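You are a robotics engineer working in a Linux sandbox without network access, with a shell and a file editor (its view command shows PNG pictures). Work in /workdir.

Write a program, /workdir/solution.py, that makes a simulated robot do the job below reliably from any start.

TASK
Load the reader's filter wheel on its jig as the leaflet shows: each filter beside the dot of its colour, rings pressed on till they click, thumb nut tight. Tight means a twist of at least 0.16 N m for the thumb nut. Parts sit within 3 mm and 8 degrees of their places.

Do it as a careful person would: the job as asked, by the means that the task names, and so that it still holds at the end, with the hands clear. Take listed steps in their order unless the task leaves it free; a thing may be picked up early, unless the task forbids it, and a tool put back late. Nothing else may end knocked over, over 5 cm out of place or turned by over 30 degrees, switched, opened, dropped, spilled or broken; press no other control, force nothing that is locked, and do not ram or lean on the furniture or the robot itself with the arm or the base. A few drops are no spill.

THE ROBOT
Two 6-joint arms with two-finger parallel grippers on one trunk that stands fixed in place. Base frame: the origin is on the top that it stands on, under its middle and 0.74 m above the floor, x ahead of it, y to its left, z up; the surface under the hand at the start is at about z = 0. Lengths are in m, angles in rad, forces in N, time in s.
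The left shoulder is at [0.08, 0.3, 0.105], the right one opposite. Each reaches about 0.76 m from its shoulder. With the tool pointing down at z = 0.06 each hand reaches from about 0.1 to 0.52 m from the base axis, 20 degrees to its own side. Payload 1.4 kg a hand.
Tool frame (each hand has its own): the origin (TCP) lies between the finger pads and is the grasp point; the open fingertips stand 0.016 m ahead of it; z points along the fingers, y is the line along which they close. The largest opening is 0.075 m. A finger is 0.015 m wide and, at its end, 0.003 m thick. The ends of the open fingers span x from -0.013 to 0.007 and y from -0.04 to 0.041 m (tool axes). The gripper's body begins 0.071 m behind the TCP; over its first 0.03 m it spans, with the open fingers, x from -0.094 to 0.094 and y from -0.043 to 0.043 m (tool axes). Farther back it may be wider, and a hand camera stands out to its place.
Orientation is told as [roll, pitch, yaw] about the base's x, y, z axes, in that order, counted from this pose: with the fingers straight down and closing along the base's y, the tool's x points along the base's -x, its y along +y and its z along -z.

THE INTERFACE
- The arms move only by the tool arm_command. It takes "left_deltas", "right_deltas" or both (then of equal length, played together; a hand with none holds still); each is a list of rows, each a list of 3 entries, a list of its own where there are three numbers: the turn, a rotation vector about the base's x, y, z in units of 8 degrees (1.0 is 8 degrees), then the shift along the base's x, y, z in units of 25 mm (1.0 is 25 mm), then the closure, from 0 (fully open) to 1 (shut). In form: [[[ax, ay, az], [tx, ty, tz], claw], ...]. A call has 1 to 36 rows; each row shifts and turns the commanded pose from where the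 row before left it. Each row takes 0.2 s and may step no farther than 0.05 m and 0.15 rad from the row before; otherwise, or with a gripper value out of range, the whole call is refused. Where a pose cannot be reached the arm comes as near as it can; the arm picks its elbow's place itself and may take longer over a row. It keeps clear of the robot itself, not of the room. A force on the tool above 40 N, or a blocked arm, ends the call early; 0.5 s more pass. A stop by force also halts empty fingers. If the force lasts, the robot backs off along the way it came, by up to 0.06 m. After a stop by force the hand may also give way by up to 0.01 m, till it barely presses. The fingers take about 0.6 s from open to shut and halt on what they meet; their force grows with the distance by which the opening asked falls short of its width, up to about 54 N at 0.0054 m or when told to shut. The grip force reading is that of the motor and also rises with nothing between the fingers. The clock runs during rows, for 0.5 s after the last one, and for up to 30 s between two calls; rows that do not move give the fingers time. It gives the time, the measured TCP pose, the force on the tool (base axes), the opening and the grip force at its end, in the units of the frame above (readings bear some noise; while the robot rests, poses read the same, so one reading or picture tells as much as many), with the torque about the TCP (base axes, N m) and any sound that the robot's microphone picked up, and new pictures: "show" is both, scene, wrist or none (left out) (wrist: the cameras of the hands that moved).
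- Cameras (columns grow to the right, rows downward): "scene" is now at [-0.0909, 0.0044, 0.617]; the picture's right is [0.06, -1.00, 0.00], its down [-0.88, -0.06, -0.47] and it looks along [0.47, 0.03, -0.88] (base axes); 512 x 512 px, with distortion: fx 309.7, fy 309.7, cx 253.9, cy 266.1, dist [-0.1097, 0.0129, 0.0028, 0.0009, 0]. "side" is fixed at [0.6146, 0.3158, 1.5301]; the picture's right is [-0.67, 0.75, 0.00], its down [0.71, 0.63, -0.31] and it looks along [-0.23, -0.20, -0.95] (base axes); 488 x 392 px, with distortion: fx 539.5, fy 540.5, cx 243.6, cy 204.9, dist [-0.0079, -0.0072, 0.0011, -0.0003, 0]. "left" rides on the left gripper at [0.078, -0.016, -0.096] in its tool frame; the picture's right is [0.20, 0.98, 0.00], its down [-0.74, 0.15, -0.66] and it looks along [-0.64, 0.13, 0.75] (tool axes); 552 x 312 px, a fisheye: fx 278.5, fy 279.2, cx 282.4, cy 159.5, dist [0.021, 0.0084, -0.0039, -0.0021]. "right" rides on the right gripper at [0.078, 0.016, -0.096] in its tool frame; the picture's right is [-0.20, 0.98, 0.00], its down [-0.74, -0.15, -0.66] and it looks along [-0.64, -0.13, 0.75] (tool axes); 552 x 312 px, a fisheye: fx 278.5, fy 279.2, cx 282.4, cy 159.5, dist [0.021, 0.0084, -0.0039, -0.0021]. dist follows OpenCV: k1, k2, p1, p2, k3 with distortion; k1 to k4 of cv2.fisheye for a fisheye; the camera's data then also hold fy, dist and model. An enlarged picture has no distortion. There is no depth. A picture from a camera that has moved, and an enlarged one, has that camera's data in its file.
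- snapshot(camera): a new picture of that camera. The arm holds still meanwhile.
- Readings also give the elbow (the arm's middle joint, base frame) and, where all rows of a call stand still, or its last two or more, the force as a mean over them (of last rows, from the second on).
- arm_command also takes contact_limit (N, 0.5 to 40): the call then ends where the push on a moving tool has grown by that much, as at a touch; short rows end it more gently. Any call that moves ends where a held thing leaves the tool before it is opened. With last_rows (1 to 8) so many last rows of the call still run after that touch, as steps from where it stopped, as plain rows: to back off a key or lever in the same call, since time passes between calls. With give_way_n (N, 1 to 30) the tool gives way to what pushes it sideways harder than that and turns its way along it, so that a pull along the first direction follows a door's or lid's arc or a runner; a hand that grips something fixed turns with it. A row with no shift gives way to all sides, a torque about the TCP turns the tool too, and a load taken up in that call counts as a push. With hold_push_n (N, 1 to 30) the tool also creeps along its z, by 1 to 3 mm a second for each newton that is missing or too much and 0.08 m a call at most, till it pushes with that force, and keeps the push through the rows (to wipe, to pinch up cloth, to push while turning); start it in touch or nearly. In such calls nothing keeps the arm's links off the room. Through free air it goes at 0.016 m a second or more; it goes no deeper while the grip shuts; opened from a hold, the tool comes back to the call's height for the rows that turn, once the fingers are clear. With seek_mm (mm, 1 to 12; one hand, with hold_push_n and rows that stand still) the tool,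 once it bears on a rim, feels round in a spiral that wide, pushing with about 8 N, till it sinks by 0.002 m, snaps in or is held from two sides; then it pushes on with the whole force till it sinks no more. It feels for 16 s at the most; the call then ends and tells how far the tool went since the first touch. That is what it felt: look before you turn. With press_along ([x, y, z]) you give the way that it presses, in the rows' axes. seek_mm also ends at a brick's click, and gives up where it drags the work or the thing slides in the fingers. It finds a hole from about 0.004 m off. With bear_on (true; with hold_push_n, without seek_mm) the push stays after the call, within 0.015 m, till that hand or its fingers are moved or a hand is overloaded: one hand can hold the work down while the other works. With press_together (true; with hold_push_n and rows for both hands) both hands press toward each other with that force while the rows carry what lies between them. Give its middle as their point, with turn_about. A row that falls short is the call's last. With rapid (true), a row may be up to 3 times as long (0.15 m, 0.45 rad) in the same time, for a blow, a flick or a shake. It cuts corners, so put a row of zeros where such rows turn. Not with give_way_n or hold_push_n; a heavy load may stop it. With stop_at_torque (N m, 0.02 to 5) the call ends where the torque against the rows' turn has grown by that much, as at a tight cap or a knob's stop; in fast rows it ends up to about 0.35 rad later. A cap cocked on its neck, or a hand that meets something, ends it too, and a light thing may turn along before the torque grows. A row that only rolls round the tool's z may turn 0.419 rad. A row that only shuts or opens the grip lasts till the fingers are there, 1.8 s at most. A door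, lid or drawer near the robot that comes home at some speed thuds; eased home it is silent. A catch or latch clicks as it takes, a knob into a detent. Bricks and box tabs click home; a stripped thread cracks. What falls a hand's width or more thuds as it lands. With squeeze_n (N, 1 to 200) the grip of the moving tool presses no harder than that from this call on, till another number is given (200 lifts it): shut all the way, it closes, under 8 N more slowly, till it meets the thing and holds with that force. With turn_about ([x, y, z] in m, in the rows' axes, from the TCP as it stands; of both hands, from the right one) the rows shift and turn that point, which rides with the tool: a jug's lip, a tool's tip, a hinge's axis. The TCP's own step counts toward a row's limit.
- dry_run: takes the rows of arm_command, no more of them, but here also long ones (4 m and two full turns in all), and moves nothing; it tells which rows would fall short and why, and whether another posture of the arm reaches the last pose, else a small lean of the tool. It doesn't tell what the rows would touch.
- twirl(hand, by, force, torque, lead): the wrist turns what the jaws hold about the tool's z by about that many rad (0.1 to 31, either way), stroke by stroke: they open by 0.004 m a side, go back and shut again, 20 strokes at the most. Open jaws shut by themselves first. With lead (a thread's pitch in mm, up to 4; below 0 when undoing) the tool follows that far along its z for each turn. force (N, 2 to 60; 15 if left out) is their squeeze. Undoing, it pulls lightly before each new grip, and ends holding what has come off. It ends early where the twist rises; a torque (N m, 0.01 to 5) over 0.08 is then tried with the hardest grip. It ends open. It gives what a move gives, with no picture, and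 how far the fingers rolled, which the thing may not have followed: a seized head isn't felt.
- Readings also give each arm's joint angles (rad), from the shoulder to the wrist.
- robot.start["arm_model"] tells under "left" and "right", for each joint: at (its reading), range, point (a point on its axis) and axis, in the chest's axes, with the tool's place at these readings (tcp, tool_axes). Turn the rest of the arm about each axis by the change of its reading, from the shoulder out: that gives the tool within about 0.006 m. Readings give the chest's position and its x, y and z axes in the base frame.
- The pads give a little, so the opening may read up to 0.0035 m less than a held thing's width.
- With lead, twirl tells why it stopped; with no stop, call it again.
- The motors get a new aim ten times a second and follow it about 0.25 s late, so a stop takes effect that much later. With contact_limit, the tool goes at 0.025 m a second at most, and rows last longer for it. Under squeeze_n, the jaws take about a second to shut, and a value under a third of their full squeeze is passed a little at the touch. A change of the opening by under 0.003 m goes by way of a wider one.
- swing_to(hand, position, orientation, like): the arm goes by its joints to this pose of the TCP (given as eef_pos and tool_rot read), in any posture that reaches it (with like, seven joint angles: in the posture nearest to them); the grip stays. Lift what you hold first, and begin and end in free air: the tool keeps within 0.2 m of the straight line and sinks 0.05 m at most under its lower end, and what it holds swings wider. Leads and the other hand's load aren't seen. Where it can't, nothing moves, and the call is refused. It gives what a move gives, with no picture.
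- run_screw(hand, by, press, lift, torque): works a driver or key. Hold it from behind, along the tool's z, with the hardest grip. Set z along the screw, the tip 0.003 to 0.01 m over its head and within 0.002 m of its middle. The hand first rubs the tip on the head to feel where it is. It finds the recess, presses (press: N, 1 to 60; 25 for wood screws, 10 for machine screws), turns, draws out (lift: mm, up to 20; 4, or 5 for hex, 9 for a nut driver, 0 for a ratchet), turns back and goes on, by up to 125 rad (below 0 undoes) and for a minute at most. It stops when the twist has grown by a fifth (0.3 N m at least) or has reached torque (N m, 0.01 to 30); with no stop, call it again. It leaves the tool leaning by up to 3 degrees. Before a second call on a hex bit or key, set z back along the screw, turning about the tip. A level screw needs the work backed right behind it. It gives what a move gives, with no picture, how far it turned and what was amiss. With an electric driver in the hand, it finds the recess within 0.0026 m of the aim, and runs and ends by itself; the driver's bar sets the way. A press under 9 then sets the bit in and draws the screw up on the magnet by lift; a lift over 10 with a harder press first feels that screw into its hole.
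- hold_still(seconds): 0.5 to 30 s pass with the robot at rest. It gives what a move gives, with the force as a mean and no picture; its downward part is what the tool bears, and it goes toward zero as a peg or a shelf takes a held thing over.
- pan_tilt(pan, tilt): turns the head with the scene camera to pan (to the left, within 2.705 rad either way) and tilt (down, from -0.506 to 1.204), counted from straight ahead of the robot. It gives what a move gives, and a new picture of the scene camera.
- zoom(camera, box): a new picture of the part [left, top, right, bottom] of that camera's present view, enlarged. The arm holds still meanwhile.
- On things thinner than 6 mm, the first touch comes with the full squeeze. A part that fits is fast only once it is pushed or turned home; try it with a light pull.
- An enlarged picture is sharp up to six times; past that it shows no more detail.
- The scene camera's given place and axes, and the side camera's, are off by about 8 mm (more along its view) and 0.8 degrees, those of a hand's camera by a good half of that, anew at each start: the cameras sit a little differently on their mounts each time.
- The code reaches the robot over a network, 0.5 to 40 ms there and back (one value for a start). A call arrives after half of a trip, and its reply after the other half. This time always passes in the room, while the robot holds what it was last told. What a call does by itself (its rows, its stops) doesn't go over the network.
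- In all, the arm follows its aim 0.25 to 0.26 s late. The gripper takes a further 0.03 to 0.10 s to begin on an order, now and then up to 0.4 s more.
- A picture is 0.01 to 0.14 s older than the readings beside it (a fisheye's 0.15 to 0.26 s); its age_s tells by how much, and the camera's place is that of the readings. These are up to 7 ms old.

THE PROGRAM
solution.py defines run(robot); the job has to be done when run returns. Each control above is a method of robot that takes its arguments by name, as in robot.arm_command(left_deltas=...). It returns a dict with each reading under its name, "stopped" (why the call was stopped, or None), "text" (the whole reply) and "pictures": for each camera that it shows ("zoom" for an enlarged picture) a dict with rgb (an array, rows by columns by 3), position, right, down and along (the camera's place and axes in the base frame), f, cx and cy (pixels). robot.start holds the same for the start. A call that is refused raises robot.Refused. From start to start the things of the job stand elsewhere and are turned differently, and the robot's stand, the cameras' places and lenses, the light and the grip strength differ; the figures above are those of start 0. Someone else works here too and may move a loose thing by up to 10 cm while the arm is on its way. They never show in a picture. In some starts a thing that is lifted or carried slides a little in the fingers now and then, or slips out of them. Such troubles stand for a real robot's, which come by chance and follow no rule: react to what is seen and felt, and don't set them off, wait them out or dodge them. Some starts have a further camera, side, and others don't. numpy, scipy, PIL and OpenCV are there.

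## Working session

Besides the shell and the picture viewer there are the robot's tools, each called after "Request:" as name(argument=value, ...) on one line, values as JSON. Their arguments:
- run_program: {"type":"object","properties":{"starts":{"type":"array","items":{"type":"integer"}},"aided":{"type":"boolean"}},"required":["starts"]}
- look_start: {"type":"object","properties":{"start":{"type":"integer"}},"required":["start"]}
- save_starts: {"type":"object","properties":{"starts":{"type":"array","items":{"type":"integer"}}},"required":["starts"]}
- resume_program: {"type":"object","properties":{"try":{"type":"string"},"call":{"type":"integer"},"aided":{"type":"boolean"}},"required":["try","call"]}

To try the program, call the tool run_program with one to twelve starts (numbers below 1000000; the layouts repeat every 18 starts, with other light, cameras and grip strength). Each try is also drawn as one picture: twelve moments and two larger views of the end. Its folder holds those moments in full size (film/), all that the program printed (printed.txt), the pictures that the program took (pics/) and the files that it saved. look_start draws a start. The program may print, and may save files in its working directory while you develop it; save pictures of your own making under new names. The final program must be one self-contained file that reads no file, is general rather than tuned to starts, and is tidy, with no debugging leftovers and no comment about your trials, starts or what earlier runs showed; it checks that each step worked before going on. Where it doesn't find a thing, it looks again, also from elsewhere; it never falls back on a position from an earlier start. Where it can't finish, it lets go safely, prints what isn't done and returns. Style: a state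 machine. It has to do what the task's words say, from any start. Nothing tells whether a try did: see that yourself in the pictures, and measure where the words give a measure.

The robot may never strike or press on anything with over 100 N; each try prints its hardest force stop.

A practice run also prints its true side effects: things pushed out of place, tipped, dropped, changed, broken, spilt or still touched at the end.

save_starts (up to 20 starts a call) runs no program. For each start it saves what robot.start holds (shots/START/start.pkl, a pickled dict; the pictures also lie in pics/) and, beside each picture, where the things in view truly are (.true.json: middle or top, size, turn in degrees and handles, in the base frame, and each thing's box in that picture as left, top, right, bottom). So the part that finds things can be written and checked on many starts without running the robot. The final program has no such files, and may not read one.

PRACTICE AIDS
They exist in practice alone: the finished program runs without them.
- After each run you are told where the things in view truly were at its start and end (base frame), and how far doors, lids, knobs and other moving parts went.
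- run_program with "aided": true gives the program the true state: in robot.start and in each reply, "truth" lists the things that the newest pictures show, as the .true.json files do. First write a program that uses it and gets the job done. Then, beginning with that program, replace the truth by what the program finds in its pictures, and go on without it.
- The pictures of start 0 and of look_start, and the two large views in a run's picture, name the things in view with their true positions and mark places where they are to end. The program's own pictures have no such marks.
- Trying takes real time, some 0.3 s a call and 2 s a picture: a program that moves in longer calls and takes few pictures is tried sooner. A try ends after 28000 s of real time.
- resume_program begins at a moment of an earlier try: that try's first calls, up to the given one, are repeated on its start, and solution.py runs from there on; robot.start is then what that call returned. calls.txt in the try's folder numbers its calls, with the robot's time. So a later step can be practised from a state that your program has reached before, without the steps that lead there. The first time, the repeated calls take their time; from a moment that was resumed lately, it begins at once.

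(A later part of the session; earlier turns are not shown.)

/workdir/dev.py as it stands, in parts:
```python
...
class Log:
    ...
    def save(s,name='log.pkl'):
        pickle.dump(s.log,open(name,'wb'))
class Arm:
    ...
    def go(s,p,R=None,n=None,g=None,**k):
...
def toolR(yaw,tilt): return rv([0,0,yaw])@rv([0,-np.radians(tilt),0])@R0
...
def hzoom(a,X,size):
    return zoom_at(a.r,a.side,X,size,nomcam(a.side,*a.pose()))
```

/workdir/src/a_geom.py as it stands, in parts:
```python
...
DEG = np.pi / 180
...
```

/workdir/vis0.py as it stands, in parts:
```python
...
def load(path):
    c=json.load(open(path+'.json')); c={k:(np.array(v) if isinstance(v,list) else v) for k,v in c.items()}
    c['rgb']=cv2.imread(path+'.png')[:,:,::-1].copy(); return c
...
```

```bash
cd /workdir; cat > t2.py <<'EOF'
exec(open('src/a_geom.py').read())
import pickle, kin
np.set_printoptions(suppress=True,linewidth=200,precision=2)
out=pickle.load(open('tmp/obs.pkl','rb'))
for run,(am,rows) in out.items():
  for side in ('left','right'):
    K=kin.Kin(am[side],np.array([0,0,.105])); R=[r for r in rows if r['side']==side and r['qual']>.4]
    fkerr=np.array([K.fk(r['q'])[0]-r['tool'][:3,3] for r in R]); print(run,side,'fk err',np.abs(fkerr).max(0)*1e3)
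    def design(r):
        p,Rt,J=K.fk(r['q'],True); X=r['T0'][:3,3]; cols=[]
        tw=lambda w,pt:np.r_[w,np.cross(w,X-pt)]
        JX=[np.r_[J[3:,i],J[:3,i]+np.cross(J[3:,i],X-p)] for i in range(6)]
        cols+=JX
        C=r['cam']; cols+=[tw(C[:3,i],C[:3,3]) for i in range(3)]+[np.r_[0,0,0,Rt[:,i]] for i in range(3)]
        # sag: gravity moments of a mass at the wrist / hand
        hand=p+Rt@[-.044,0,-.13]
        for i in (1,2,3,4):
            cols.append(JX[i]*(-(J[:3,i]+np.cross(J[3:,i],hand-p))[2])/0.3)
        cols+=[np.r_[0,0,0,e] for e in np.eye(3)]+[tw(e,np.array([.06,.3 if side=='left' else -.3,0])) for e in np.eye(3)[:2]]
        cols+=[np.r_[0,0,0,e]*(r['name']=='wheel') for e in np.eye(3)]+[np.r_[0,0,1,0,0,0]*(r['name']=='wheel')]
        return -np.array(cols).T
    for label,sg in (('off+cam',[.03]*6+[.01]*3+[.004]*3+[1e-6]*4+[1e-6]*5+[.001]*3+[.01]),('+sag',[.03]*6+[.01]*3+[.004]*3+[.02]*4+[1e-6]*5+[.001]*3+[.01]),('+base',[.03]*6+[.01]*3+[.004]*3+[.02]*4+[.003]*3+[.005]*2+[.001]*3+[.01])):
        W=np.tile([1/.002]*3+[1/.0005]*3,len(R)); A=np.vstack([design(r) for r in R]); y=np.concatenate([r['d'] for r in R])
        x=np.linalg.solve((A*W[:,None]**2).T@A+np.diag(1/np.array(sg)**2),A.T@(y*W**2))
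        e=(y-A@x).reshape(-1,6)
        print(' ',label,'res deg',e[:,:3].std(0)/DEG,'mm',e[:,3:].std(0)*1e3,'| dq',x[:6]/DEG,'cam',x[6:9]/DEG,x[9:12]*1e3,'sag',x[12:16]/DEG,'base',x[16:19]*1e3,x[19:21]/DEG,'wh',x[21:24]*1e3)
    if side=='left': print(np.c_[e[:,:3]/DEG,e[:,3:]*1e3])
EOF
python3 t2.py
```

```text
runs/005_start0 left fk err [0.51 0.51 0.78]
  off+cam res deg [0.3  0.54 0.14] mm [0.7  0.73 1.1 ] | dq [-0.49  2.2  -3.08  3.42  1.21 -2.9 ] cam [ 0.01 -0.55  0.38] [ 5.95 -3.1  -1.59] sag [ 0.  0.  0. -0.] base [ 0. -0.  0.] [0. 0.] wh [ 1.55  0.34 -7.2 ]
  +sag res deg [0.25 0.28 0.14] mm [0.64 0.9  1.08] | dq [-0.49  1.92 -6.86  5.11  1.21 -2.84] cam [-0.03 -0.6   0.42] [ 6.43 -3.    4.9 ] sag [0.36 2.16 2.9  1.16] base [ 0. -0.  0.] [0. 0.] wh [-1.26  1.71 -9.23]
  +base res deg [0.15 0.23 0.14] mm [0.44 0.44 0.38] | dq [ 0.44 -1.96 -0.96  3.05  1.34 -2.3 ] cam [-0.09 -0.32  0.24] [ 4.81 -3.41  0.36] sag [0.91 1.18 2.37 1.81] base [12.99 -1.92 -0.53] [0.14 0.46] wh [-1.34  0.14 -1.38]
[[ 0.16  0.06 -0.03  0.06  0.08 -0.15]
 [ 0.06  0.14 -0.12 -0.05 -0.7  -0.17]
 [-0.23 -0.05  0.12 -0.32  0.4   0.19]
 [-0.25 -0.36  0.13  0.34  0.11  0.01]
 [-0.27 -0.03 -0.2  -0.31 -0.77 -0.04]
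 [ 0.14  0.16 -0.15 -0.38 -0.33  0.38]
 [ 0.23 -0.02 -0.12 -0.06 -0.22  0.04]
 [ 0.12 -0.37 -0.08  0.59 -0.26 -0.  ]
 [ 0.2  -0.09  0.19  0.47  0.62 -0.  ]
 [ 0.07  0.15  0.16  0.1   0.29  0.02]
 [ 0.11  0.14  0.15  0.47  0.57 -0.47]
 [ 0.09  0.09 -0.05 -0.57  0.16  0.54]
 [ 0.03  0.04  0.04 -0.76 -0.26  0.51]
 [ 0.05  0.05  0.15 -0.58 -0.28  0.49]
 [ 0.01 -0.25  0.03 -0.32 -0.34 -0.72]
 [ 0.13  0.06  0.11 -0.32  0.26  0.03]
 [ 0.05 -0.3   0.09 -0.13  0.02 -0.41]
 [ 0.01 -0.17 -0.1   1.    0.62  0.02]
 [-0.11  0.06 -0.1   0.54  0.44  0.66]
 [-0.07 -0.21 -0.27  0.1   0.1   0.54]
 [-0.05 -0.24 -0.01 -0.22 -0.43 -0.47]
 [-0.14  0.15 -0.07 -0.35 -0.31 -0.23]
 [-0.36  0.74 -0.1  -0.47 -0.78 -0.54]
 [-0.11  0.15  0.05  0.42  0.19 -0.54]
 [ 0.03 -0.04  0.31  0.39  0.88  0.32]]
runs/005_start0 right fk err [0.44 0.68 0.7 ]
  off+cam res deg [0.08 0.07 0.2 ] mm [0.36 0.59 0.43] | dq [ 0.42 -0.95  1.6  -2.05 -0.06  0.19] cam [ 0.03 -0.65 -0.58] [-3.66 -0.15  3.97] sag [ 0.  0.  0. -0.] base [-0. -0. -0.] [ 0. -0.] wh [0. 0. 0.]
  +sag res deg [0.07 0.03 0.2 ] mm [0.37 0.53 0.24] | dq [ 0.42 -2.17  1.22 -2.13 -0.06  0.19] cam [ 0.16 -0.67 -0.59] [-4.1  -0.14  4.87] sag [ 0.67  0.64  0.03 -0.09] base [-0. -0. -0.] [ 0. -0.] wh [0. 0. 0.]
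  +base res deg [0.06 0.04 0.19] mm [0.38 0.38 0.2 ] | dq [ 0.07 -1.15  0.38 -1.85  0.07 -0.14] cam [ 0.25 -0.56 -0.52] [-4.89 -0.48  3.82] sag [ 0.44  0.48  0.05 -0.17] base [-4.59  0.45 -1.16] [0.1  0.01] wh [0. 0. 0.]
runs/005_start18 left fk err [0.65 0.55 0.6 ]
  off+cam res deg [0.3  0.49 0.12] mm [0.77 0.87 0.9 ] | dq [-0.17  2.11 -2.77  3.27  1.36 -2.49] cam [ 0.42 -0.24 -0.01] [ 5.33 -1.83 10.3 ] sag [0. 0. 0. 0.] base [ 0. -0.  0.] [0. 0.] wh [ 1.09 -0.81 -7.12]
  +sag res deg [0.23 0.29 0.12] mm [0.74 0.97 0.98] | dq [-0.17  1.76 -5.64  4.62  1.36 -2.55] cam [ 0.41 -0.2  -0.05] [ 5.57 -1.96 15.1 ] sag [0.44 1.54 2.44 1.19] base [ 0. -0.  0.] [0. 0.] wh [-1.3   0.35 -9.22]
  +base res deg [0.17 0.25 0.12] mm [0.49 0.51 0.34] | dq [ 0.44 -1.97  0.31  2.19  1.37 -1.84] cam [ 0.34 -0.25  0.08] [ 3.91 -1.44  8.86] sag [0.92 0.97 1.81 1.66] base [11.99 -3.82 -0.67] [0.18 0.3 ] wh [-0.19 -0.07 -1.32]
[[ 0.11  0.12 -0.   -0.02  0.03 -0.09]
 [ 0.04  0.14  0.08 -0.16  0.42  0.14]
 [-0.21 -0.03 -0.03 -0.13 -0.13 -0.21]
 [-0.23 -0.4   0.09  0.3   0.07 -0.57]
 [-0.19 -0.06 -0.18 -0.24 -0.72 -0.33]
 [-0.    0.18 -0.04 -0.24 -0.07  0.23]
 [ 0.17 -0.1  -0.13  0.2  -0.04  0.46]
 [ 0.07 -0.42 -0.11  0.49 -0.21  0.32]
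 [ 0.18 -0.08  0.21  0.37  0.51  0.17]
 [ 0.1   0.13  0.15  0.04  0.32  0.14]
 [ 0.09  0.06  0.07 -0.01  0.15 -0.57]
 [ 0.16  0.19 -0.09 -0.55 -0.3   0.65]
 [ 0.09  0.35 -0.08 -0.09 -1.1  -0.1 ]
 [ 0.2   0.34 -0.05 -0.11 -0.59  0.47]
 [ 0.04 -0.25  0.19 -0.39  0.61 -0.46]
 [ 0.01 -0.28  0.14 -0.1   0.55 -0.32]
 [ 0.1  -0.3  -0.06  0.23  0.56 -0.08]
 [ 0.01 -0.02  0.02  0.81  0.88  0.33]
 [ 0.04 -0.36 -0.22 -0.36 -0.14  0.23]
 [-0.06 -0.29  0.03 -0.9  -0.48 -0.16]
 [-0.18  0.13  0.02 -0.15  0.12 -0.4 ]
 [-0.5   0.49 -0.17 -1.08 -0.99 -0.24]
 [-0.22  0.12  0.12  0.57  0.7   0.34]
 [ 0.1   0.22  0.11  1.19 -0.05  0.08]]
runs/005_start18 right fk err [0.5  0.25 0.74]
  off+cam res deg [0.11 0.08 0.23] mm [0.44 0.7  0.72] | dq [ 0.24 -1.39  2.65 -2.7  -0.19  0.39] cam [-0.71  0.05 -0.03] [-0.52  2.09  8.34] sag [ 0.  0.  0. -0.] base [-0. -0. -0.] [ 0. -0.] wh [0. 0. 0.]
  +sag res deg [0.09 0.05 0.23] mm [0.41 0.6  0.35] | dq [ 0.24 -3.35  2.4  -3.07 -0.19  0.4 ] cam [-0.51  0.03 -0.07] [-1.61  2.06  8.6 ] sag [ 1.07  0.96 -0.34 -0.17] base [-0. -0. -0.] [ 0. -0.] wh [0. 0. 0.]
  +base res deg [0.06 0.03 0.23] mm [0.42 0.44 0.26] | dq [-0.02 -1.47  1.05 -2.41 -0.19  0.19] cam [-0.35  0.11 -0.04] [-3.    1.79  7.03] sag [ 0.66  0.3  -0.42 -0.33] base [-5.57 -2.27 -2.39] [ 0.06 -0.11] wh [0. 0. 0.]
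```

```bash
cd /workdir; cat > solution.py <<'EOF'
import sys, os
sys.path.insert(0,'/workdir')
from dev import *
def run(robot):
    robot=Log(robot)
    L=Arm(robot,'left'); Rr=Arm(robot,'right')
    L.go([0.3,0.2,0.12],toolR(-0.4,0)); Rr.go([0.3,-0.2,0.12],toolR(0.4,0))
    for a in (L,Rr):
        for g in (0,0.5,0.9):
            a.go(a.p,g=g,n=5); hzoom(a,a.p+[0,0,-0.005],0.1-0.06*g)
    if robot.start['pictures']['scene']['f']<310 and robot.start['pictures']['scene']['f']>309:
        for yaw in (0,-45,-90):
            L.go([0.25,0.13,0.12],toolR(np.radians(yaw),0),g=0.5 if yaw else 1)
            Rr.go([0.25,-0.08,0.15],toolR(np.pi/2,25),g=0)
            robot.hold_still(seconds=0.5)
            hzoom(Rr,L.p+[0,0,0.02],0.1); hzoom(Rr,L.p+[0,0,0.08],0.3)
    robot.save()
EOF
```

```text
(no output)
```

Request:
run_program(starts=[0,1,2,3,4,5,6,7,9,12,14,16])

```text
start 0: the program ran to its end; ended at 27 s after 29 calls; force stops 0; side effects: none; picture: runs/006_start0/film.png
truly, at the start (base frame, m): filter wheel middle [0.215, 0.226, 0.013], turned -70.0 degrees; purple filter middle [0.323, -0.171, 0.009], turned -94.0 degrees; blue filter middle [0.172, 0.016, 0.009], turned -176.0 degrees; green filter middle [0.301, -0.293, 0.009], turned -134.0 degrees; yellow filter middle [0.296, -0.218, 0.009], turned -156.0 degrees; orange filter middle [0.179, -0.111, 0.009], turned -31.0 degrees; red filter middle [0.209, -0.055, 0.009], turned -135.0 degrees; dust cover middle [0.475, 0.35, 0.009], turned 66.0 degrees; retaining ring middle [0.406, -0.138, 0.008], turned -6.0 degrees; retaining ring middle [0.397, -0.203, 0.008], turned -101.0 degrees; retaining ring middle [0.416, -0.308, 0.008], turned -70.0 degrees; retaining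 ring middle [0.488, -0.029, 0.008], turned 19.0 degrees; retaining ring middle [0.466, -0.174, 0.008], turned -5.0 degrees; retaining ring middle [0.564, -0.239, 0.008], turned -28.0 degrees; thumb nut middle [0.479, 0.153, 0.012], turned -127.0 degrees; red sample tube middle [0.268, -0.431, 0.065], turned -90.0 degrees
truly, at the end (base frame, m): filter wheel middle [0.215, 0.226, 0.013], turned -70.0 degrees; purple filter middle [0.323, -0.171, 0.009], turned -94.0 degrees; blue filter middle [0.172, 0.016, 0.009], turned -176.0 degrees; green filter middle [0.301, -0.293, 0.009], turned -134.0 degrees; yellow filter middle [0.296, -0.218, 0.009], turned -156.0 degrees; orange filter middle [0.179, -0.111, 0.009], turned -31.0 degrees; red filter middle [0.209, -0.055, 0.009], turned -135.0 degrees; dust cover middle [0.475, 0.35, 0.009], turned 66.0 degrees; retaining ring middle [0.406, -0.138, 0.008], turned -6.0 degrees; retaining ring middle [0.397, -0.203, 0.008], turned -101.0 degrees; retaining ring middle [0.416, -0.308, 0.008], turned -70.0 degrees; retaining ring middle [0.488, -0.029, 0.008], turned 19.0 degrees; retaining ring middle [0.466, -0.174, 0.008], turned -5.0 degrees; retaining ring middle [0.564, -0.239, 0.008], turned -28.0 degrees; thumb nut middle [0.479, 0.153, 0.012], turned -127.0 degrees; red sample tube middle [0.268, -0.431, 0.065], turned -90.0 degrees
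232, 95, 331, 194] 5.43 times; it has an f, cx and cy of its own (552, 552, 3) 1511.5 281.0 360.3 [ 0.643 -0.131 -0.754] [ 0.644 -0.134 -0.753]
right t 10.3 cmd [ 0.3  -0.2   0.12] err mm [-0.8 -0.5 -1.2] deg [0.   0.44 0.17] F [1.7, 0.6, 0.2] None
zoom right [174, 40, 391, 257] 2.28 times; it has an f, cx and cy of its own (552, 552, 3) 633.7 275.7 306.3 [ 0.637  0.13  -0.76 ] [ 0.638  0.132 -0.758]
right t 12.1 cmd [ 0.3  -0.2   0.12] err mm [-1.3 -0.4 -0.5] deg [0.11 0.17 0.17] F [1.8, 1.2, 0.5] None
zoom right [206, 73, 357, 224] 3.46 times; it has an f, cx and cy of its own (552, 552, 3) 963.7 279.3 317.5 [ 0.641  0.132 -0.756] [ 0.642  0.133 -0.755]
right t 13.9 cmd [ 0.3  -0.2   0.12] err mm [-0.6 -0.5 -0.4] deg [0.07 0.28 0.17] F [-1.6, -1.1, -0.3] None
zoom right [233, 97, 332, 197] 5.41 times; it has an f, cx and cy of its own (552, 552, 3) 1507.7 275.1 345.9 [ 0.64   0.132 -0.757] [ 0.64   0.133 -0.756]
left t 15.3 cmd [0.25 0.13 0.12] err mm [0.  0.2 0.4] deg [ 0.    0.11 -0.11] F [-0.9, 0.9, -0.7] None
right t 18.0 cmd [ 0.25 -0.08  0.15] err mm [-0.2 -0.7 -0.8] deg [-0.19  0.1   0.06] F [1.3, 0.9, 1.4] None
zoom right [271, 178, 356, 263] 6.01 times; it has an f, cx and cy of its own (552, 552, 3) 1673.1 74.9 -111.4 [ 0.132  0.9   -0.415] [ 0.129  0.901 -0.414]
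zoom right [190, 142, 449, 312] 1.74 times; it has an f, cx and cy of its own (552, 552, 3) 485.2 184.6 125.3 [ 0.132  0.9   -0.415] [ 0.129  0.901 -0.414]
left t 21.1 cmd [0.25 0.13 0.12] err mm [0.  0.5 0.1] deg [-0.16 -0.16  0.31] F [-0.7, 1.5, -1.5] None
right t 21.9 cmd [ 0.25 -0.08  0.15] err mm [-0.2 -0.8 -0.9] deg [-0.19  0.1   0.06] F [0.9, 0.4, 0.4] None
zoom right [271, 178, 356, 263] 6.01 times; it has an f, cx and cy of its own (552, 552, 3) 1673.1 74.9 -111.4 [ 0.132  0.9   -0.415] [ 0.129  0.901 -0.414]
zoom right [190, 143, 449, 312] 1.74 times; it has an f, cx and cy of its own (552, 552, 3) 485.2 184.6 124.4 [ 0.132  0.9   -0.415] [ 0.129  0.901 -0.414]
left t 25.0 cmd [0.25 0.13 0.12] err mm [ 0.2 -0.3 -0.3] deg [0.23 0.23 0.39] F [1.3, -1.7, 1.2] None
right t 25.7 cmd [ 0.25 -0.08  0.15] err mm [-0.2 -0.8 -0.9] deg [-0.19  0.1   0.06] F [0.9, 0.2, -0.3] None
zoom right [271, 178, 356, 263] 6.01 times; it has an f, cx and cy of its own (552, 552, 3) 1673.1 74.9 -111.4 [ 0.132  0.9   -0.415] [ 0.129  0.901 -0.414]
zoom right [190, 143, 449, 312] 1.74 times; it has an f, cx and cy of its own (552, 552, 3) 485.2 184.6 124.4 [ 0.132  0.9   -0.415] [ 0.129  0.901 -0.414]

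start 1: the program ran to its end; ended at 14 s after 14 calls; force stops 0; side effects: none; picture: runs/006_start1/film.png
truly, at the start (base frame, m): filter wheel middle [0.176, 0.142, 0.013], turned -55.0 degrees; purple filter middle [0.316, -0.239, 0.009], turned -112.0 degrees; blue filter middle [0.28, -0.133, 0.009], turned 58.0 degrees; green filter middle [0.468, -0.243, 0.009], turned -4.0 degrees; yellow filter middle [0.237, -0.3, 0.009], turned 43.0 degrees; orange filter middle [0.337, -0.295, 0.009], turned 162.0 degrees; red filter middle [0.337, -0.147, 0.009], turned -169.0 degrees; dust cover middle [0.373, 0.325, 0.009], turned -83.0 degrees; retaining ring middle [0.438, -0.093, 0.008], turned -37.0 degrees; retaining ring middle [0.393, -0.213, 0.008], turned -81.0 degrees; retaining ring middle [0.409, -0.281, 0.008], turned -93.0 degrees; retaining ring middle [0.458, -0.17, 0.008], turned 11.0 degrees; retaining ring middle [0.593, -0.242, 0.008], turned 79.0 degrees; retaining ring middle [0.475, -0.306, 0.008], turned 40.0 degrees; thumb nut middle [0.328, 0.122, 0.012], turned -58.0 degrees; red sample tube middle [0.268, -0.431, 0.065], turned -90.0 degrees
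truly, at the end (base frame, m): filter wheel middle [0.176, 0.142, 0.013], turned -55.0 degrees; purple filter middle [0.316, -0.239, 0.009], turned -112.0 degrees; blue filter middle [0.28, -0.133, 0.009], turned 58.0 degrees; green filter middle [0.468, -0.243, 0.009], turned -4.0 degrees; yellow filter middle [0.237, -0.3, 0.009], turned 43.0 degrees; orange filter middle [0.337, -0.295, 0.009], turned 162.0 degrees; red filter middle [0.337, -0.147, 0.009], turned -169.0 degrees; dust cover middle [0.373, 0.325, 0.009], turned -83.0 degrees; retaining ring middle [0.438, -0.093, 0.008], turned -37.0 degrees; retaining ring middle [0.393, -0.213, 0.008], turned -81.0 degrees; retaining ring middle [0.409, -0.281, 0.008], turned -93.0 degrees; retaining ring middle [0.458, -0.17, 0.008], turned 11.0 degrees; retaining ring middle [0.593, -0.242, 0.008], turned 79.0 degrees; retaining ring middle [0.475, -0.306, 0.008], turned 40.0 degrees; thumb nut middle [0.328, 0.122, 0.012], turned -58.0 degrees; red sample tube middle [0.268, -0.431, 0.065], turned -90.0 degrees
left t 1.8 cmd [0.3  0.2  0.12] err mm [0.1 2.  0.8] deg [-0.04  0.2   0.  ] F [3.1, -1.0, 1.0] None
right t 3.5 cmd [ 0.3  -0.2   0.12] err mm [-0.1 -0.4  1. ] deg [ 0.05  0.33 -0.  ] F [3.1, 0.7, 1.1] None
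left t 5.0 cmd [0.3  0.2  0.12] err mm [0.  2.1 0.7] deg [0.01 0.31 0.  ] F [2.7, -0.6, 0.5] None
zoom left [170, 37, 385, 252] 2.29 times; it has an f, cx and cy of its own (552, 552, 3) 637.7 289.7 317.7 [ 0.641 -0.127 -0.757] [ 0.64  -0.13  -0.757]
left t 6.8 cmd [0.3  0.2  0.12] err mm [0.1 2.  0.7] deg [ 0.04  0.11 -0.11] F [0.7, -0.4, 1.0] None
zoom left [203, 69, 353, 220] 3.47 times; it has an f, cx and cy of its own (552, 552, 3) 967.6 292.8 333.0 [ 0.644 -0.128 -0.754] [ 0.643 -0.131 -0.755]
left t 8.5 cmd [0.3  0.2  0.12] err mm [0.7 2.1 0.6] deg [ 0.04  0.11 -0.  ] F [-1.3, 0.3, -0.2] None
zoom left [228, 94, 327, 194] 5.40 times; it has an f, cx and cy of its own (552, 552, 3) 1503.9 303.7 363.0 [ 0.644 -0.127 -0.754] [ 0.643 -0.129 -0.755]
right t 10.1 cmd [ 0.3  -0.2   0.12] err mm [-0.8 -0.3  0.8] deg [0.06 0.15 0.11] F [1.6, 1.7, 1.7] None
zoom right [175, 38, 389, 253] 2.31 times; it has an f, cx and cy of its own (552, 552, 3) 642.1 277.0 315.1 [ 0.642  0.13  -0.755] [ 0.642  0.132 -0.755]
right t 11.8 cmd [ 0.3  -0.2   0.12] err mm [-0.3 -0.3  0.9] deg [0.17 0.19 0.11] F [-2.0, -0.8, -1.0] None
zoom right [207, 69, 357, 220] 3.47 times; it has an f, cx and cy of its own (552, 552, 3) 967.6 277.3 333.0 [ 0.642  0.13  -0.755] [ 0.642  0.134 -0.755]
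right t 13.6 cmd [ 0.3  -0.2   0.12] err mm [-0.4 -0.3  0.9] deg [0.17 0.19 0.11] F [0.2, -0.6, 0.3] None
zoom right [233, 95, 331, 194] 5.46 times; it has an f, cx and cy of its own (552, 552, 3) 1521.0 278.2 360.8 [ 0.642  0.13  -0.755] [ 0.642  0.134 -0.755]

start 2: the program ran to its end; ended at 14 s after 14 calls; force stops 0; side effects: none; picture: runs/006_start2/film.png
truly, at the start (base frame, m): filter wheel middle [0.227, 0.161, 0.013], turned 76.0 degrees; purple filter middle [0.302, -0.154, 0.009], turned -29.0 degrees; blue filter middle [0.225, 0.037, 0.009], turned -126.0 degrees; green filter middle [0.324, -0.314, 0.009], turned -68.0 degrees; yellow filter middle [0.224, -0.308, 0.009], turned -148.0 degrees; orange filter middle [0.139, -0.118, 0.009], turned 96.0 degrees; red filter middle [0.276, -0.093, 0.009], turned 175.0 degrees; dust cover middle [0.403, 0.338, 0.009], turned -90.0 degrees; retaining ring middle [0.376, -0.09, 0.008], turned -101.0 degrees; retaining ring middle [0.398, -0.198, 0.008], turned -109.0 degrees; retaining ring middle [0.312, -0.24, 0.008], turned 32.0 degrees; retaining ring middle [0.438, -0.123, 0.008], turned -83.0 degrees; retaining ring middle [0.511, -0.24, 0.008], turned -6.0 degrees; retaining ring middle [0.478, -0.361, 0.008], turned -76.0 degrees; thumb nut middle [0.362, 0.186, 0.012], turned -166.0 degrees; red sample tube middle [0.268, -0.431, 0.065], turned -90.0 degrees
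truly, at the end (base frame, m): filter wheel middle [0.227, 0.161, 0.013], turned 76.0 degrees; purple filter middle [0.302, -0.154, 0.009], turned -29.0 degrees; blue filter middle [0.225, 0.037, 0.009], turned -126.0 degrees; green filter middle [0.324, -0.314, 0.009], turned -68.0 degrees; yellow filter middle [0.224, -0.308, 0.009], turned -148.0 degrees; orange filter middle [0.139, -0.118, 0.009], turned 96.0 degrees; red filter middle [0.276, -0.093, 0.009], turned 175.0 degrees; dust cover middle [0.403, 0.338, 0.009], turned -90.0 degrees; retaining ring middle [0.376, -0.09, 0.008], turned -101.0 degrees; retaining ring middle [0.398, -0.198, 0.008], turned -109.0 degrees; retaining ring middle [0.312, -0.24, 0.008], turned 32.0 degrees; retaining ring middle [0.438, -0.123, 0.008], turned -83.0 degrees; retaining ring middle [0.511, -0.24, 0.008], turned -6.0 degrees; retaining ring middle [0.478, -0.361, 0.008], turned -76.0 degrees; thumb nut middle [0.362, 0.186, 0.012], turned -166.0 degrees; red sample tube middle [0.268, -0.431, 0.065], turned -90.0 degrees
left t 1.8 cmd [0.3  0.2  0.12] err mm [ 0.4 -0.5 -0.3] deg [ 0.11  0.26 -0.11] F [2.6, -1.8, 0.8] None
right t 3.5 cmd [ 0.3  -0.2   0.12] err mm [-0.6 -0.1 -0.7] deg [-0.09 -0.23  0.17] F [3.6, 1.5, 1.1] None
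left t 5.0 cmd [0.3  0.2  0.12] err mm [-0.3 -0.4 -0.3] deg [ 0.11  0.26 -0.11] F [1.8, -0.4, 0.9] None
zoom left [175, 38, 391, 254] 2.28 times; it has an f, cx and cy of its own (552, 552, 3) 635.3 274.0 313.4 [ 0.641 -0.126 -0.757] [ 0.641 -0.13  -0.757]
left t 6.8 cmd [0.3  0.2  0.12] err mm [-0.3 -0.5 -0.3] deg [ 0.01  0.31 -0.11] F [0.6, -0.8, 0.1] None
zoom left [208, 70, 359, 222] 3.45 times; it has an f, cx and cy of its own (552, 552, 3) 961.4 271.6 327.1 [ 0.64  -0.126 -0.758] [ 0.64  -0.131 -0.757]
left t 8.5 cmd [0.3  0.2  0.12] err mm [-0.6 -0.7 -0.4] deg [ 0.11 -0.04 -0.17] F [1.6, -0.8, 0.1] None
zoom left [234, 97, 334, 196] 5.38 times; it has an f, cx and cy of its own (552, 552, 3) 1498.3 266.9 348.6 [ 0.645 -0.128 -0.753] [ 0.645 -0.131 -0.753]
right t 10.1 cmd [ 0.3  -0.2   0.12] err mm [-0.8 -0.1 -0.8] deg [ 0.01 -0.18  0.17] F [1.0, 0.3, -0.1] None
zoom right [173, 39, 390, 256] 2.27 times; it has an f, cx and cy of its own (552, 552, 3) 633.0 278.3 309.2 [ 0.647  0.13  -0.751] [ 0.646  0.132 -0.751]
right t 11.8 cmd [ 0.3  -0.2   0.12] err mm [-0.8 -0.1 -0.8] deg [ 0.01 -0.18  0.17] F [0.5, 0.2, 0.0] None
zoom right [206, 72, 357, 223] 3.46 times; it has an f, cx and cy of its own (552, 552, 3) 963.7 279.3 321.3 [ 0.647  0.131 -0.751] [ 0.646  0.132 -0.751]
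right t 13.6 cmd [ 0.3  -0.2   0.12] err mm [-0.8 -0.1 -0.8] deg [ 0.01 -0.18  0.17] F [-0.5, 0.6, 0.0] None
zoom right [232, 98, 331, 197] 5.44 times; it has an f, cx and cy of its own (552, 552, 3) 1515.3 281.0 343.5 [ 0.647  0.131 -0.751] [ 0.646  0.132 -0.751]

start 3: the program ran to its end; ended at 14 s after 14 calls; force stops 0; side effects: none; picture: runs/006_start3/film.png
truly, at the start (base frame, m): filter wheel middle [0.252, 0.205, 0.013], turned -33.0 degrees; purple filter middle [0.323, -0.201, 0.009], turned 154.0 degrees; blue filter middle [0.228, -0.108, 0.009], turned 132.0 degrees; green filter middle [0.26, -0.38, 0.009], turned 6.0 degrees; yellow filter middle [0.244, -0.175, 0.009], turned -109.0 degrees; orange filter middle [0.294, -0.308, 0.009], turned 163.0 degrees; red filter middle [0.212, -0.029, 0.009], turned 77.0 degrees; dust cover middle [0.395, 0.408, 0.009], turned 85.0 degrees; retaining ring middle [0.365, -0.094, 0.008], turned -33.0 degrees; retaining ring middle [0.407, -0.242, 0.008], turned -99.0 degrees; retaining ring middle [0.418, -0.324, 0.008], turned 98.0 degrees; retaining ring middle [0.471, -0.104, 0.008], turned 67.0 degrees; retaining ring middle [0.504, -0.232, 0.008], turned -152.0 degrees; retaining ring middle [0.556, -0.329, 0.008], turned -119.0 degrees; thumb nut middle [0.481, 0.115, 0.012], turned -66.0 degrees; red sample tube middle [0.268, -0.431, 0.065], turned -90.0 degrees
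truly, at the end (base frame, m): filter wheel middle [0.252, 0.205, 0.013], turned -33.0 degrees; purple filter middle [0.323, -0.201, 0.009], turned 154.0 degrees; blue filter middle [0.228, -0.108, 0.009], turned 132.0 degrees; green filter middle [0.26, -0.38, 0.009], turned 6.0 degrees; yellow filter middle [0.244, -0.175, 0.009], turned -109.0 degrees; orange filter middle [0.294, -0.308, 0.009], turned 163.0 degrees; red filter middle [0.212, -0.029, 0.009], turned 77.0 degrees; dust cover middle [0.395, 0.408, 0.009], turned 85.0 degrees; retaining ring middle [0.365, -0.094, 0.008], turned -33.0 degrees; retaining ring middle [0.407, -0.242, 0.008], turned -99.0 degrees; retaining ring middle [0.418, -0.324, 0.008], turned 98.0 degrees; retaining ring middle [0.471, -0.104, 0.008], turned 67.0 degrees; retaining ring middle [0.504, -0.232, 0.008], turned -152.0 degrees; retaining ring middle [0.556, -0.329, 0.008], turned -119.0 degrees; thumb nut middle [0.481, 0.115, 0.012], turned -66.0 degrees; red sample tube middle [0.268, -0.431, 0.065], turned -90.0 degrees
left t 1.8 cmd [0.3  0.2  0.12] err mm [-1.3  1.7 -0.7] deg [-0.02  0.26  0.  ] F [2.7, -1.2, 0.5] None
right t 3.5 cmd [ 0.3  -0.2   0.12] err mm [ 1.  -0.2 -0.9] deg [0.06 0.15 0.17] F [3.2, 1.1, 1.4] None
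left t 5.0 cmd [0.3  0.2  0.12] err mm [-1.5  1.7 -0.8] deg [-0.04  0.2  -0.06] F [0.3, 0.1, 0.6] None
zoom left [171, 41, 387, 257] 2.29 times; it has an f, cx and cy of its own (552, 552, 3) 637.4 285.4 305.2 [ 0.641 -0.128 -0.757] [ 0.642 -0.131 -0.756]
left t 6.9 cmd [0.3  0.2  0.12] err mm [-1.9  1.6 -0.9] deg [ 0.    0.   -0.17] F [1.7, -0.4, 1.4] None
zoom left [204, 75, 355, 225] 3.47 times; it has an f, cx and cy of its own (552, 552, 3) 965.2 286.9 312.1 [ 0.644 -0.129 -0.754] [ 0.644 -0.132 -0.754]
left t 8.7 cmd [0.3  0.2  0.12] err mm [-1.3  1.7 -0.7] deg [-0.04 -0.11 -0.17] F [-1.6, 1.0, 0.2] None
zoom left [229, 99, 329, 198] 5.38 times; it has an f, cx and cy of its own (552, 552, 3) 1498.3 295.0 337.6 [ 0.644 -0.129 -0.754] [ 0.645 -0.133 -0.752]
right t 10.2 cmd [ 0.3  -0.2   0.12] err mm [ 0.5 -0.3 -1. ] deg [0.04 0.2  0.17] F [1.7, 0.0, 0.2] None
zoom right [173, 37, 392, 255] 2.25 times; it has an f, cx and cy of its own (552, 552, 3) 625.5 275.5 312.9 [ 0.641  0.131 -0.756] [ 0.641  0.132 -0.756]
right t 12.1 cmd [ 0.3  -0.2   0.12] err mm [ 0.4 -0.2 -1.1] deg [0.04 0.2  0.29] F [0.6, 0.3, 0.1] None
zoom right [206, 70, 359, 222] 3.41 times; it has an f, cx and cy of its own (552, 552, 3) 948.5 275.4 326.5 [ 0.641  0.132 -0.756] [ 0.641  0.134 -0.756]
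right t 13.8 cmd [ 0.3  -0.2   0.12] err mm [ 0.4 -0.2 -1.1] deg [ 0.04  0.2  -0.06] F [-0.2, 0.0, 0.3] None
zoom right [232, 96, 332, 196] 5.37 times; it has an f, cx and cy of its own (552, 552, 3) 1496.5 278.2 351.2 [ 0.642  0.128 -0.756] [ 0.642  0.13  -0.756]

start 4: the program ran to its end; ended at 14 s after 14 calls; force stops 0; side effects: none; picture: runs/006_start4/film.png
truly, at the start (base frame, m): filter wheel middle [0.205, 0.227, 0.013], turned -87.0 degrees; purple filter middle [0.316, -0.233, 0.009], turned 0.0 degrees; blue filter middle [0.181, -0.038, 0.009], turned 160.0 degrees; green filter middle [0.251, -0.368, 0.009], turned -125.0 degrees; yellow filter middle [0.211, -0.279, 0.009], turned -59.0 degrees; orange filter middle [0.106, -0.2, 0.009], turned -95.0 degrees; red filter middle [0.261, -0.151, 0.009], turned -23.0 degrees; dust cover middle [0.424, 0.24, 0.009], turned -96.0 degrees; retaining ring middle [0.33, -0.107, 0.008], turned -116.0 degrees; retaining ring middle [0.414, -0.223, 0.008], turned -174.0 degrees; retaining ring middle [0.36, -0.336, 0.008], turned 59.0 degrees; retaining ring middle [0.459, -0.135, 0.008], turned -22.0 degrees; retaining ring middle [0.601, -0.244, 0.008], turned -149.0 degrees; retaining ring middle [0.485, -0.33, 0.008], turned 16.0 degrees; thumb nut middle [0.487, 0.051, 0.012], turned -88.0 degrees; red sample tube middle [0.268, -0.431, 0.065], turned -90.0 degrees
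truly, at the end (base frame, m): filter wheel middle [0.205, 0.227, 0.013], turned -87.0 degrees; purple filter middle [0.316, -0.233, 0.009], turned 0.0 degrees; blue filter middle [0.181, -0.038, 0.009], turned 160.0 degrees; green filter middle [0.251, -0.368, 0.009], turned -125.0 degrees; yellow filter middle [0.211, -0.279, 0.009], turned -59.0 degrees; orange filter middle [0.106, -0.2, 0.009], turned -95.0 degrees; red filter middle [0.261, -0.151, 0.009], turned -23.0 degrees; dust cover middle [0.424, 0.24, 0.009], turned -96.0 degrees; retaining ring middle [0.33, -0.107, 0.008], turned -116.0 degrees; retaining ring middle [0.414, -0.223, 0.008], turned -174.0 degrees; retaining ring middle [0.36, -0.336, 0.008], turned 59.0 degrees; retaining ring middle [0.459, -0.135, 0.008], turned -22.0 degrees; retaining ring middle [0.601, -0.244, 0.008], turned -149.0 degrees; retaining ring middle [0.485, -0.33, 0.008], turned 16.0 degrees; thumb nut middle [0.487, 0.051, 0.012], turned -88.0 degrees; red sample tube middle [0.268, -0.431, 0.065], turned -90.0 degrees
left t 1.8 cmd [0.3  0.2  0.12] err mm [-0.6  1.3 -0.3] deg [-0.26  0.42  0.23] F [3.5, -1.3, 1.6] None
right t 3.5 cmd [ 0.3  -0.2   0.12] err mm [ 0.7  0.8 -0.3] deg [0.16 0.07 0.  ] F [2.6, 0.2, 1.7] None
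left t 5.0 cmd [0.3  0.2  0.12] err mm [-0.7  1.2 -0.4] deg [-0.26  0.42  0.23] F [1.9, -0.8, 0.4] None
zoom left [172, 39, 388, 255] 2.29 times; it has an f, cx and cy of its own (552, 552, 3) 636.4 282.6 310.6 [ 0.638 -0.129 -0.759] [ 0.639 -0.131 -0.758]
left t 7.0 cmd [0.3  0.2  0.12] err mm [-1.1  1.1 -0.3] deg [-0.26  0.11  0.11] F [2.3, -1.5, 0.3] None
zoom left [205, 72, 356, 223] 3.46 times; it has an f, cx and cy of its own (552, 552, 3) 962.9 283.0 321.4 [ 0.642 -0.13  -0.756] [ 0.643 -0.132 -0.754]
left t 8.8 cmd [0.3  0.2  0.12] err mm [-0.3  1.1 -0.2] deg [-0.26  0.11  0.23] F [-2.2, 0.9, -0.8] None
zoom left [230, 96, 330, 196] 5.37 times; it has an f, cx and cy of its own (552, 552, 3) 1496.5 289.2 351.2 [ 0.642 -0.13  -0.755] [ 0.643 -0.131 -0.754]
right t 10.4 cmd [ 0.3  -0.2   0.12] err mm [ 0.5  0.6 -0.5] deg [ 0.14  0.12 -0.11] F [2.2, 0.4, 0.0] None
zoom right [172, 36, 389, 254] 2.27 times; it has an f, cx and cy of its own (552, 552, 3) 631.0 281.2 316.0 [ 0.642  0.129 -0.756] [ 0.643  0.131 -0.755]
right t 12.2 cmd [ 0.3  -0.2   0.12] err mm [ 0.5  0.6 -0.5] deg [ 0.14  0.12 -0.11] F [0.0, 0.1, 0.1] None
zoom right [204, 69, 357, 221] 3.40 times; it has an f, cx and cy of its own (552, 552, 3) 947.8 283.0 330.1 [ 0.641  0.129 -0.756] [ 0.643  0.131 -0.755]
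right t 14.0 cmd [ 0.3  -0.2   0.12] err mm [ 0.4  0.9 -0.5] deg [ 0.23 -0.09  0.  ] F [-1.3, -0.8, -1.9] None
zoom right [230, 95, 330, 195] 5.37 times; it has an f, cx and cy of its own (552, 552, 3) 1496.5 289.2 356.7 [ 0.645  0.131 -0.753] [ 0.646  0.133 -0.752]

start 5: the program ran to its end; ended at 14 s after 14 calls; force stops 0; side effects: none; picture: runs/006_start5/film.png
truly, at the start (base frame, m): filter wheel middle [0.316, 0.212, 0.013], turned -72.0 degrees; purple filter middle [0.251, -0.137, 0.009], turned -130.0 degrees; blue filter middle [0.227, 0.046, 0.009], turned -102.0 degrees; green filter middle [0.238, -0.316, 0.009], turned 22.0 degrees; yellow filter middle [0.221, -0.186, 0.009], turned 174.0 degrees; orange filter middle [0.103, -0.182, 0.009], turned 95.0 degrees; red filter middle [0.272, -0.009, 0.009], turned 69.0 degrees; dust cover middle [0.523, 0.378, 0.009], turned -25.0 degrees; retaining ring middle [0.345, -0.09, 0.008], turned 124.0 degrees; retaining ring middle [0.33, -0.207, 0.008], turned 70.0 degrees; retaining ring middle [0.397, -0.23, 0.008], turned -85.0 degrees; retaining ring middle [0.467, -0.116, 0.008], turned 156.0 degrees; retaining ring middle [0.478, -0.19, 0.008], turned -128.0 degrees; retaining ring middle [0.528, -0.292, 0.008], turned -133.0 degrees; thumb nut middle [0.466, 0.161, 0.012], turned 55.0 degrees; red sample tube middle [0.268, -0.431, 0.065], turned -90.0 degrees
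truly, at the end (base frame, m): filter wheel middle [0.316, 0.212, 0.013], turned -72.0 degrees; purple filter middle [0.251, -0.137, 0.009], turned -130.0 degrees; blue filter middle [0.227, 0.046, 0.009], turned -102.0 degrees; green filter middle [0.238, -0.316, 0.009], turned 22.0 degrees; yellow filter middle [0.221, -0.186, 0.009], turned 174.0 degrees; orange filter middle [0.103, -0.182, 0.009], turned 95.0 degrees; red filter middle [0.272, -0.009, 0.009], turned 69.0 degrees; dust cover middle [0.523, 0.378, 0.009], turned -25.0 degrees; retaining ring middle [0.345, -0.09, 0.008], turned 124.0 degrees; retaining ring middle [0.33, -0.207, 0.008], turned 70.0 degrees; retaining ring middle [0.397, -0.23, 0.008], turned -85.0 degrees; retaining ring middle [0.467, -0.116, 0.008], turned 156.0 degrees; retaining ring middle [0.478, -0.19, 0.008], turned -128.0 degrees; retaining ring middle [0.528, -0.292, 0.008], turned -133.0 degrees; thumb nut middle [0.466, 0.161, 0.012], turned 55.0 degrees; red sample tube middle [0.268, -0.431, 0.065], turned -90.0 degrees
left t 1.8 cmd [0.3  0.2  0.12] err mm [ 0.  -0.3 -1.6] deg [-0.06  0.15 -0.06] F [1.8, -0.8, 1.7] None
right t 3.5 cmd [ 0.3  -0.2   0.12] err mm [-0.5  1.3 -0.2] deg [-0.11 -0.04  0.29] F [1.8, 0.7, 0.6] None
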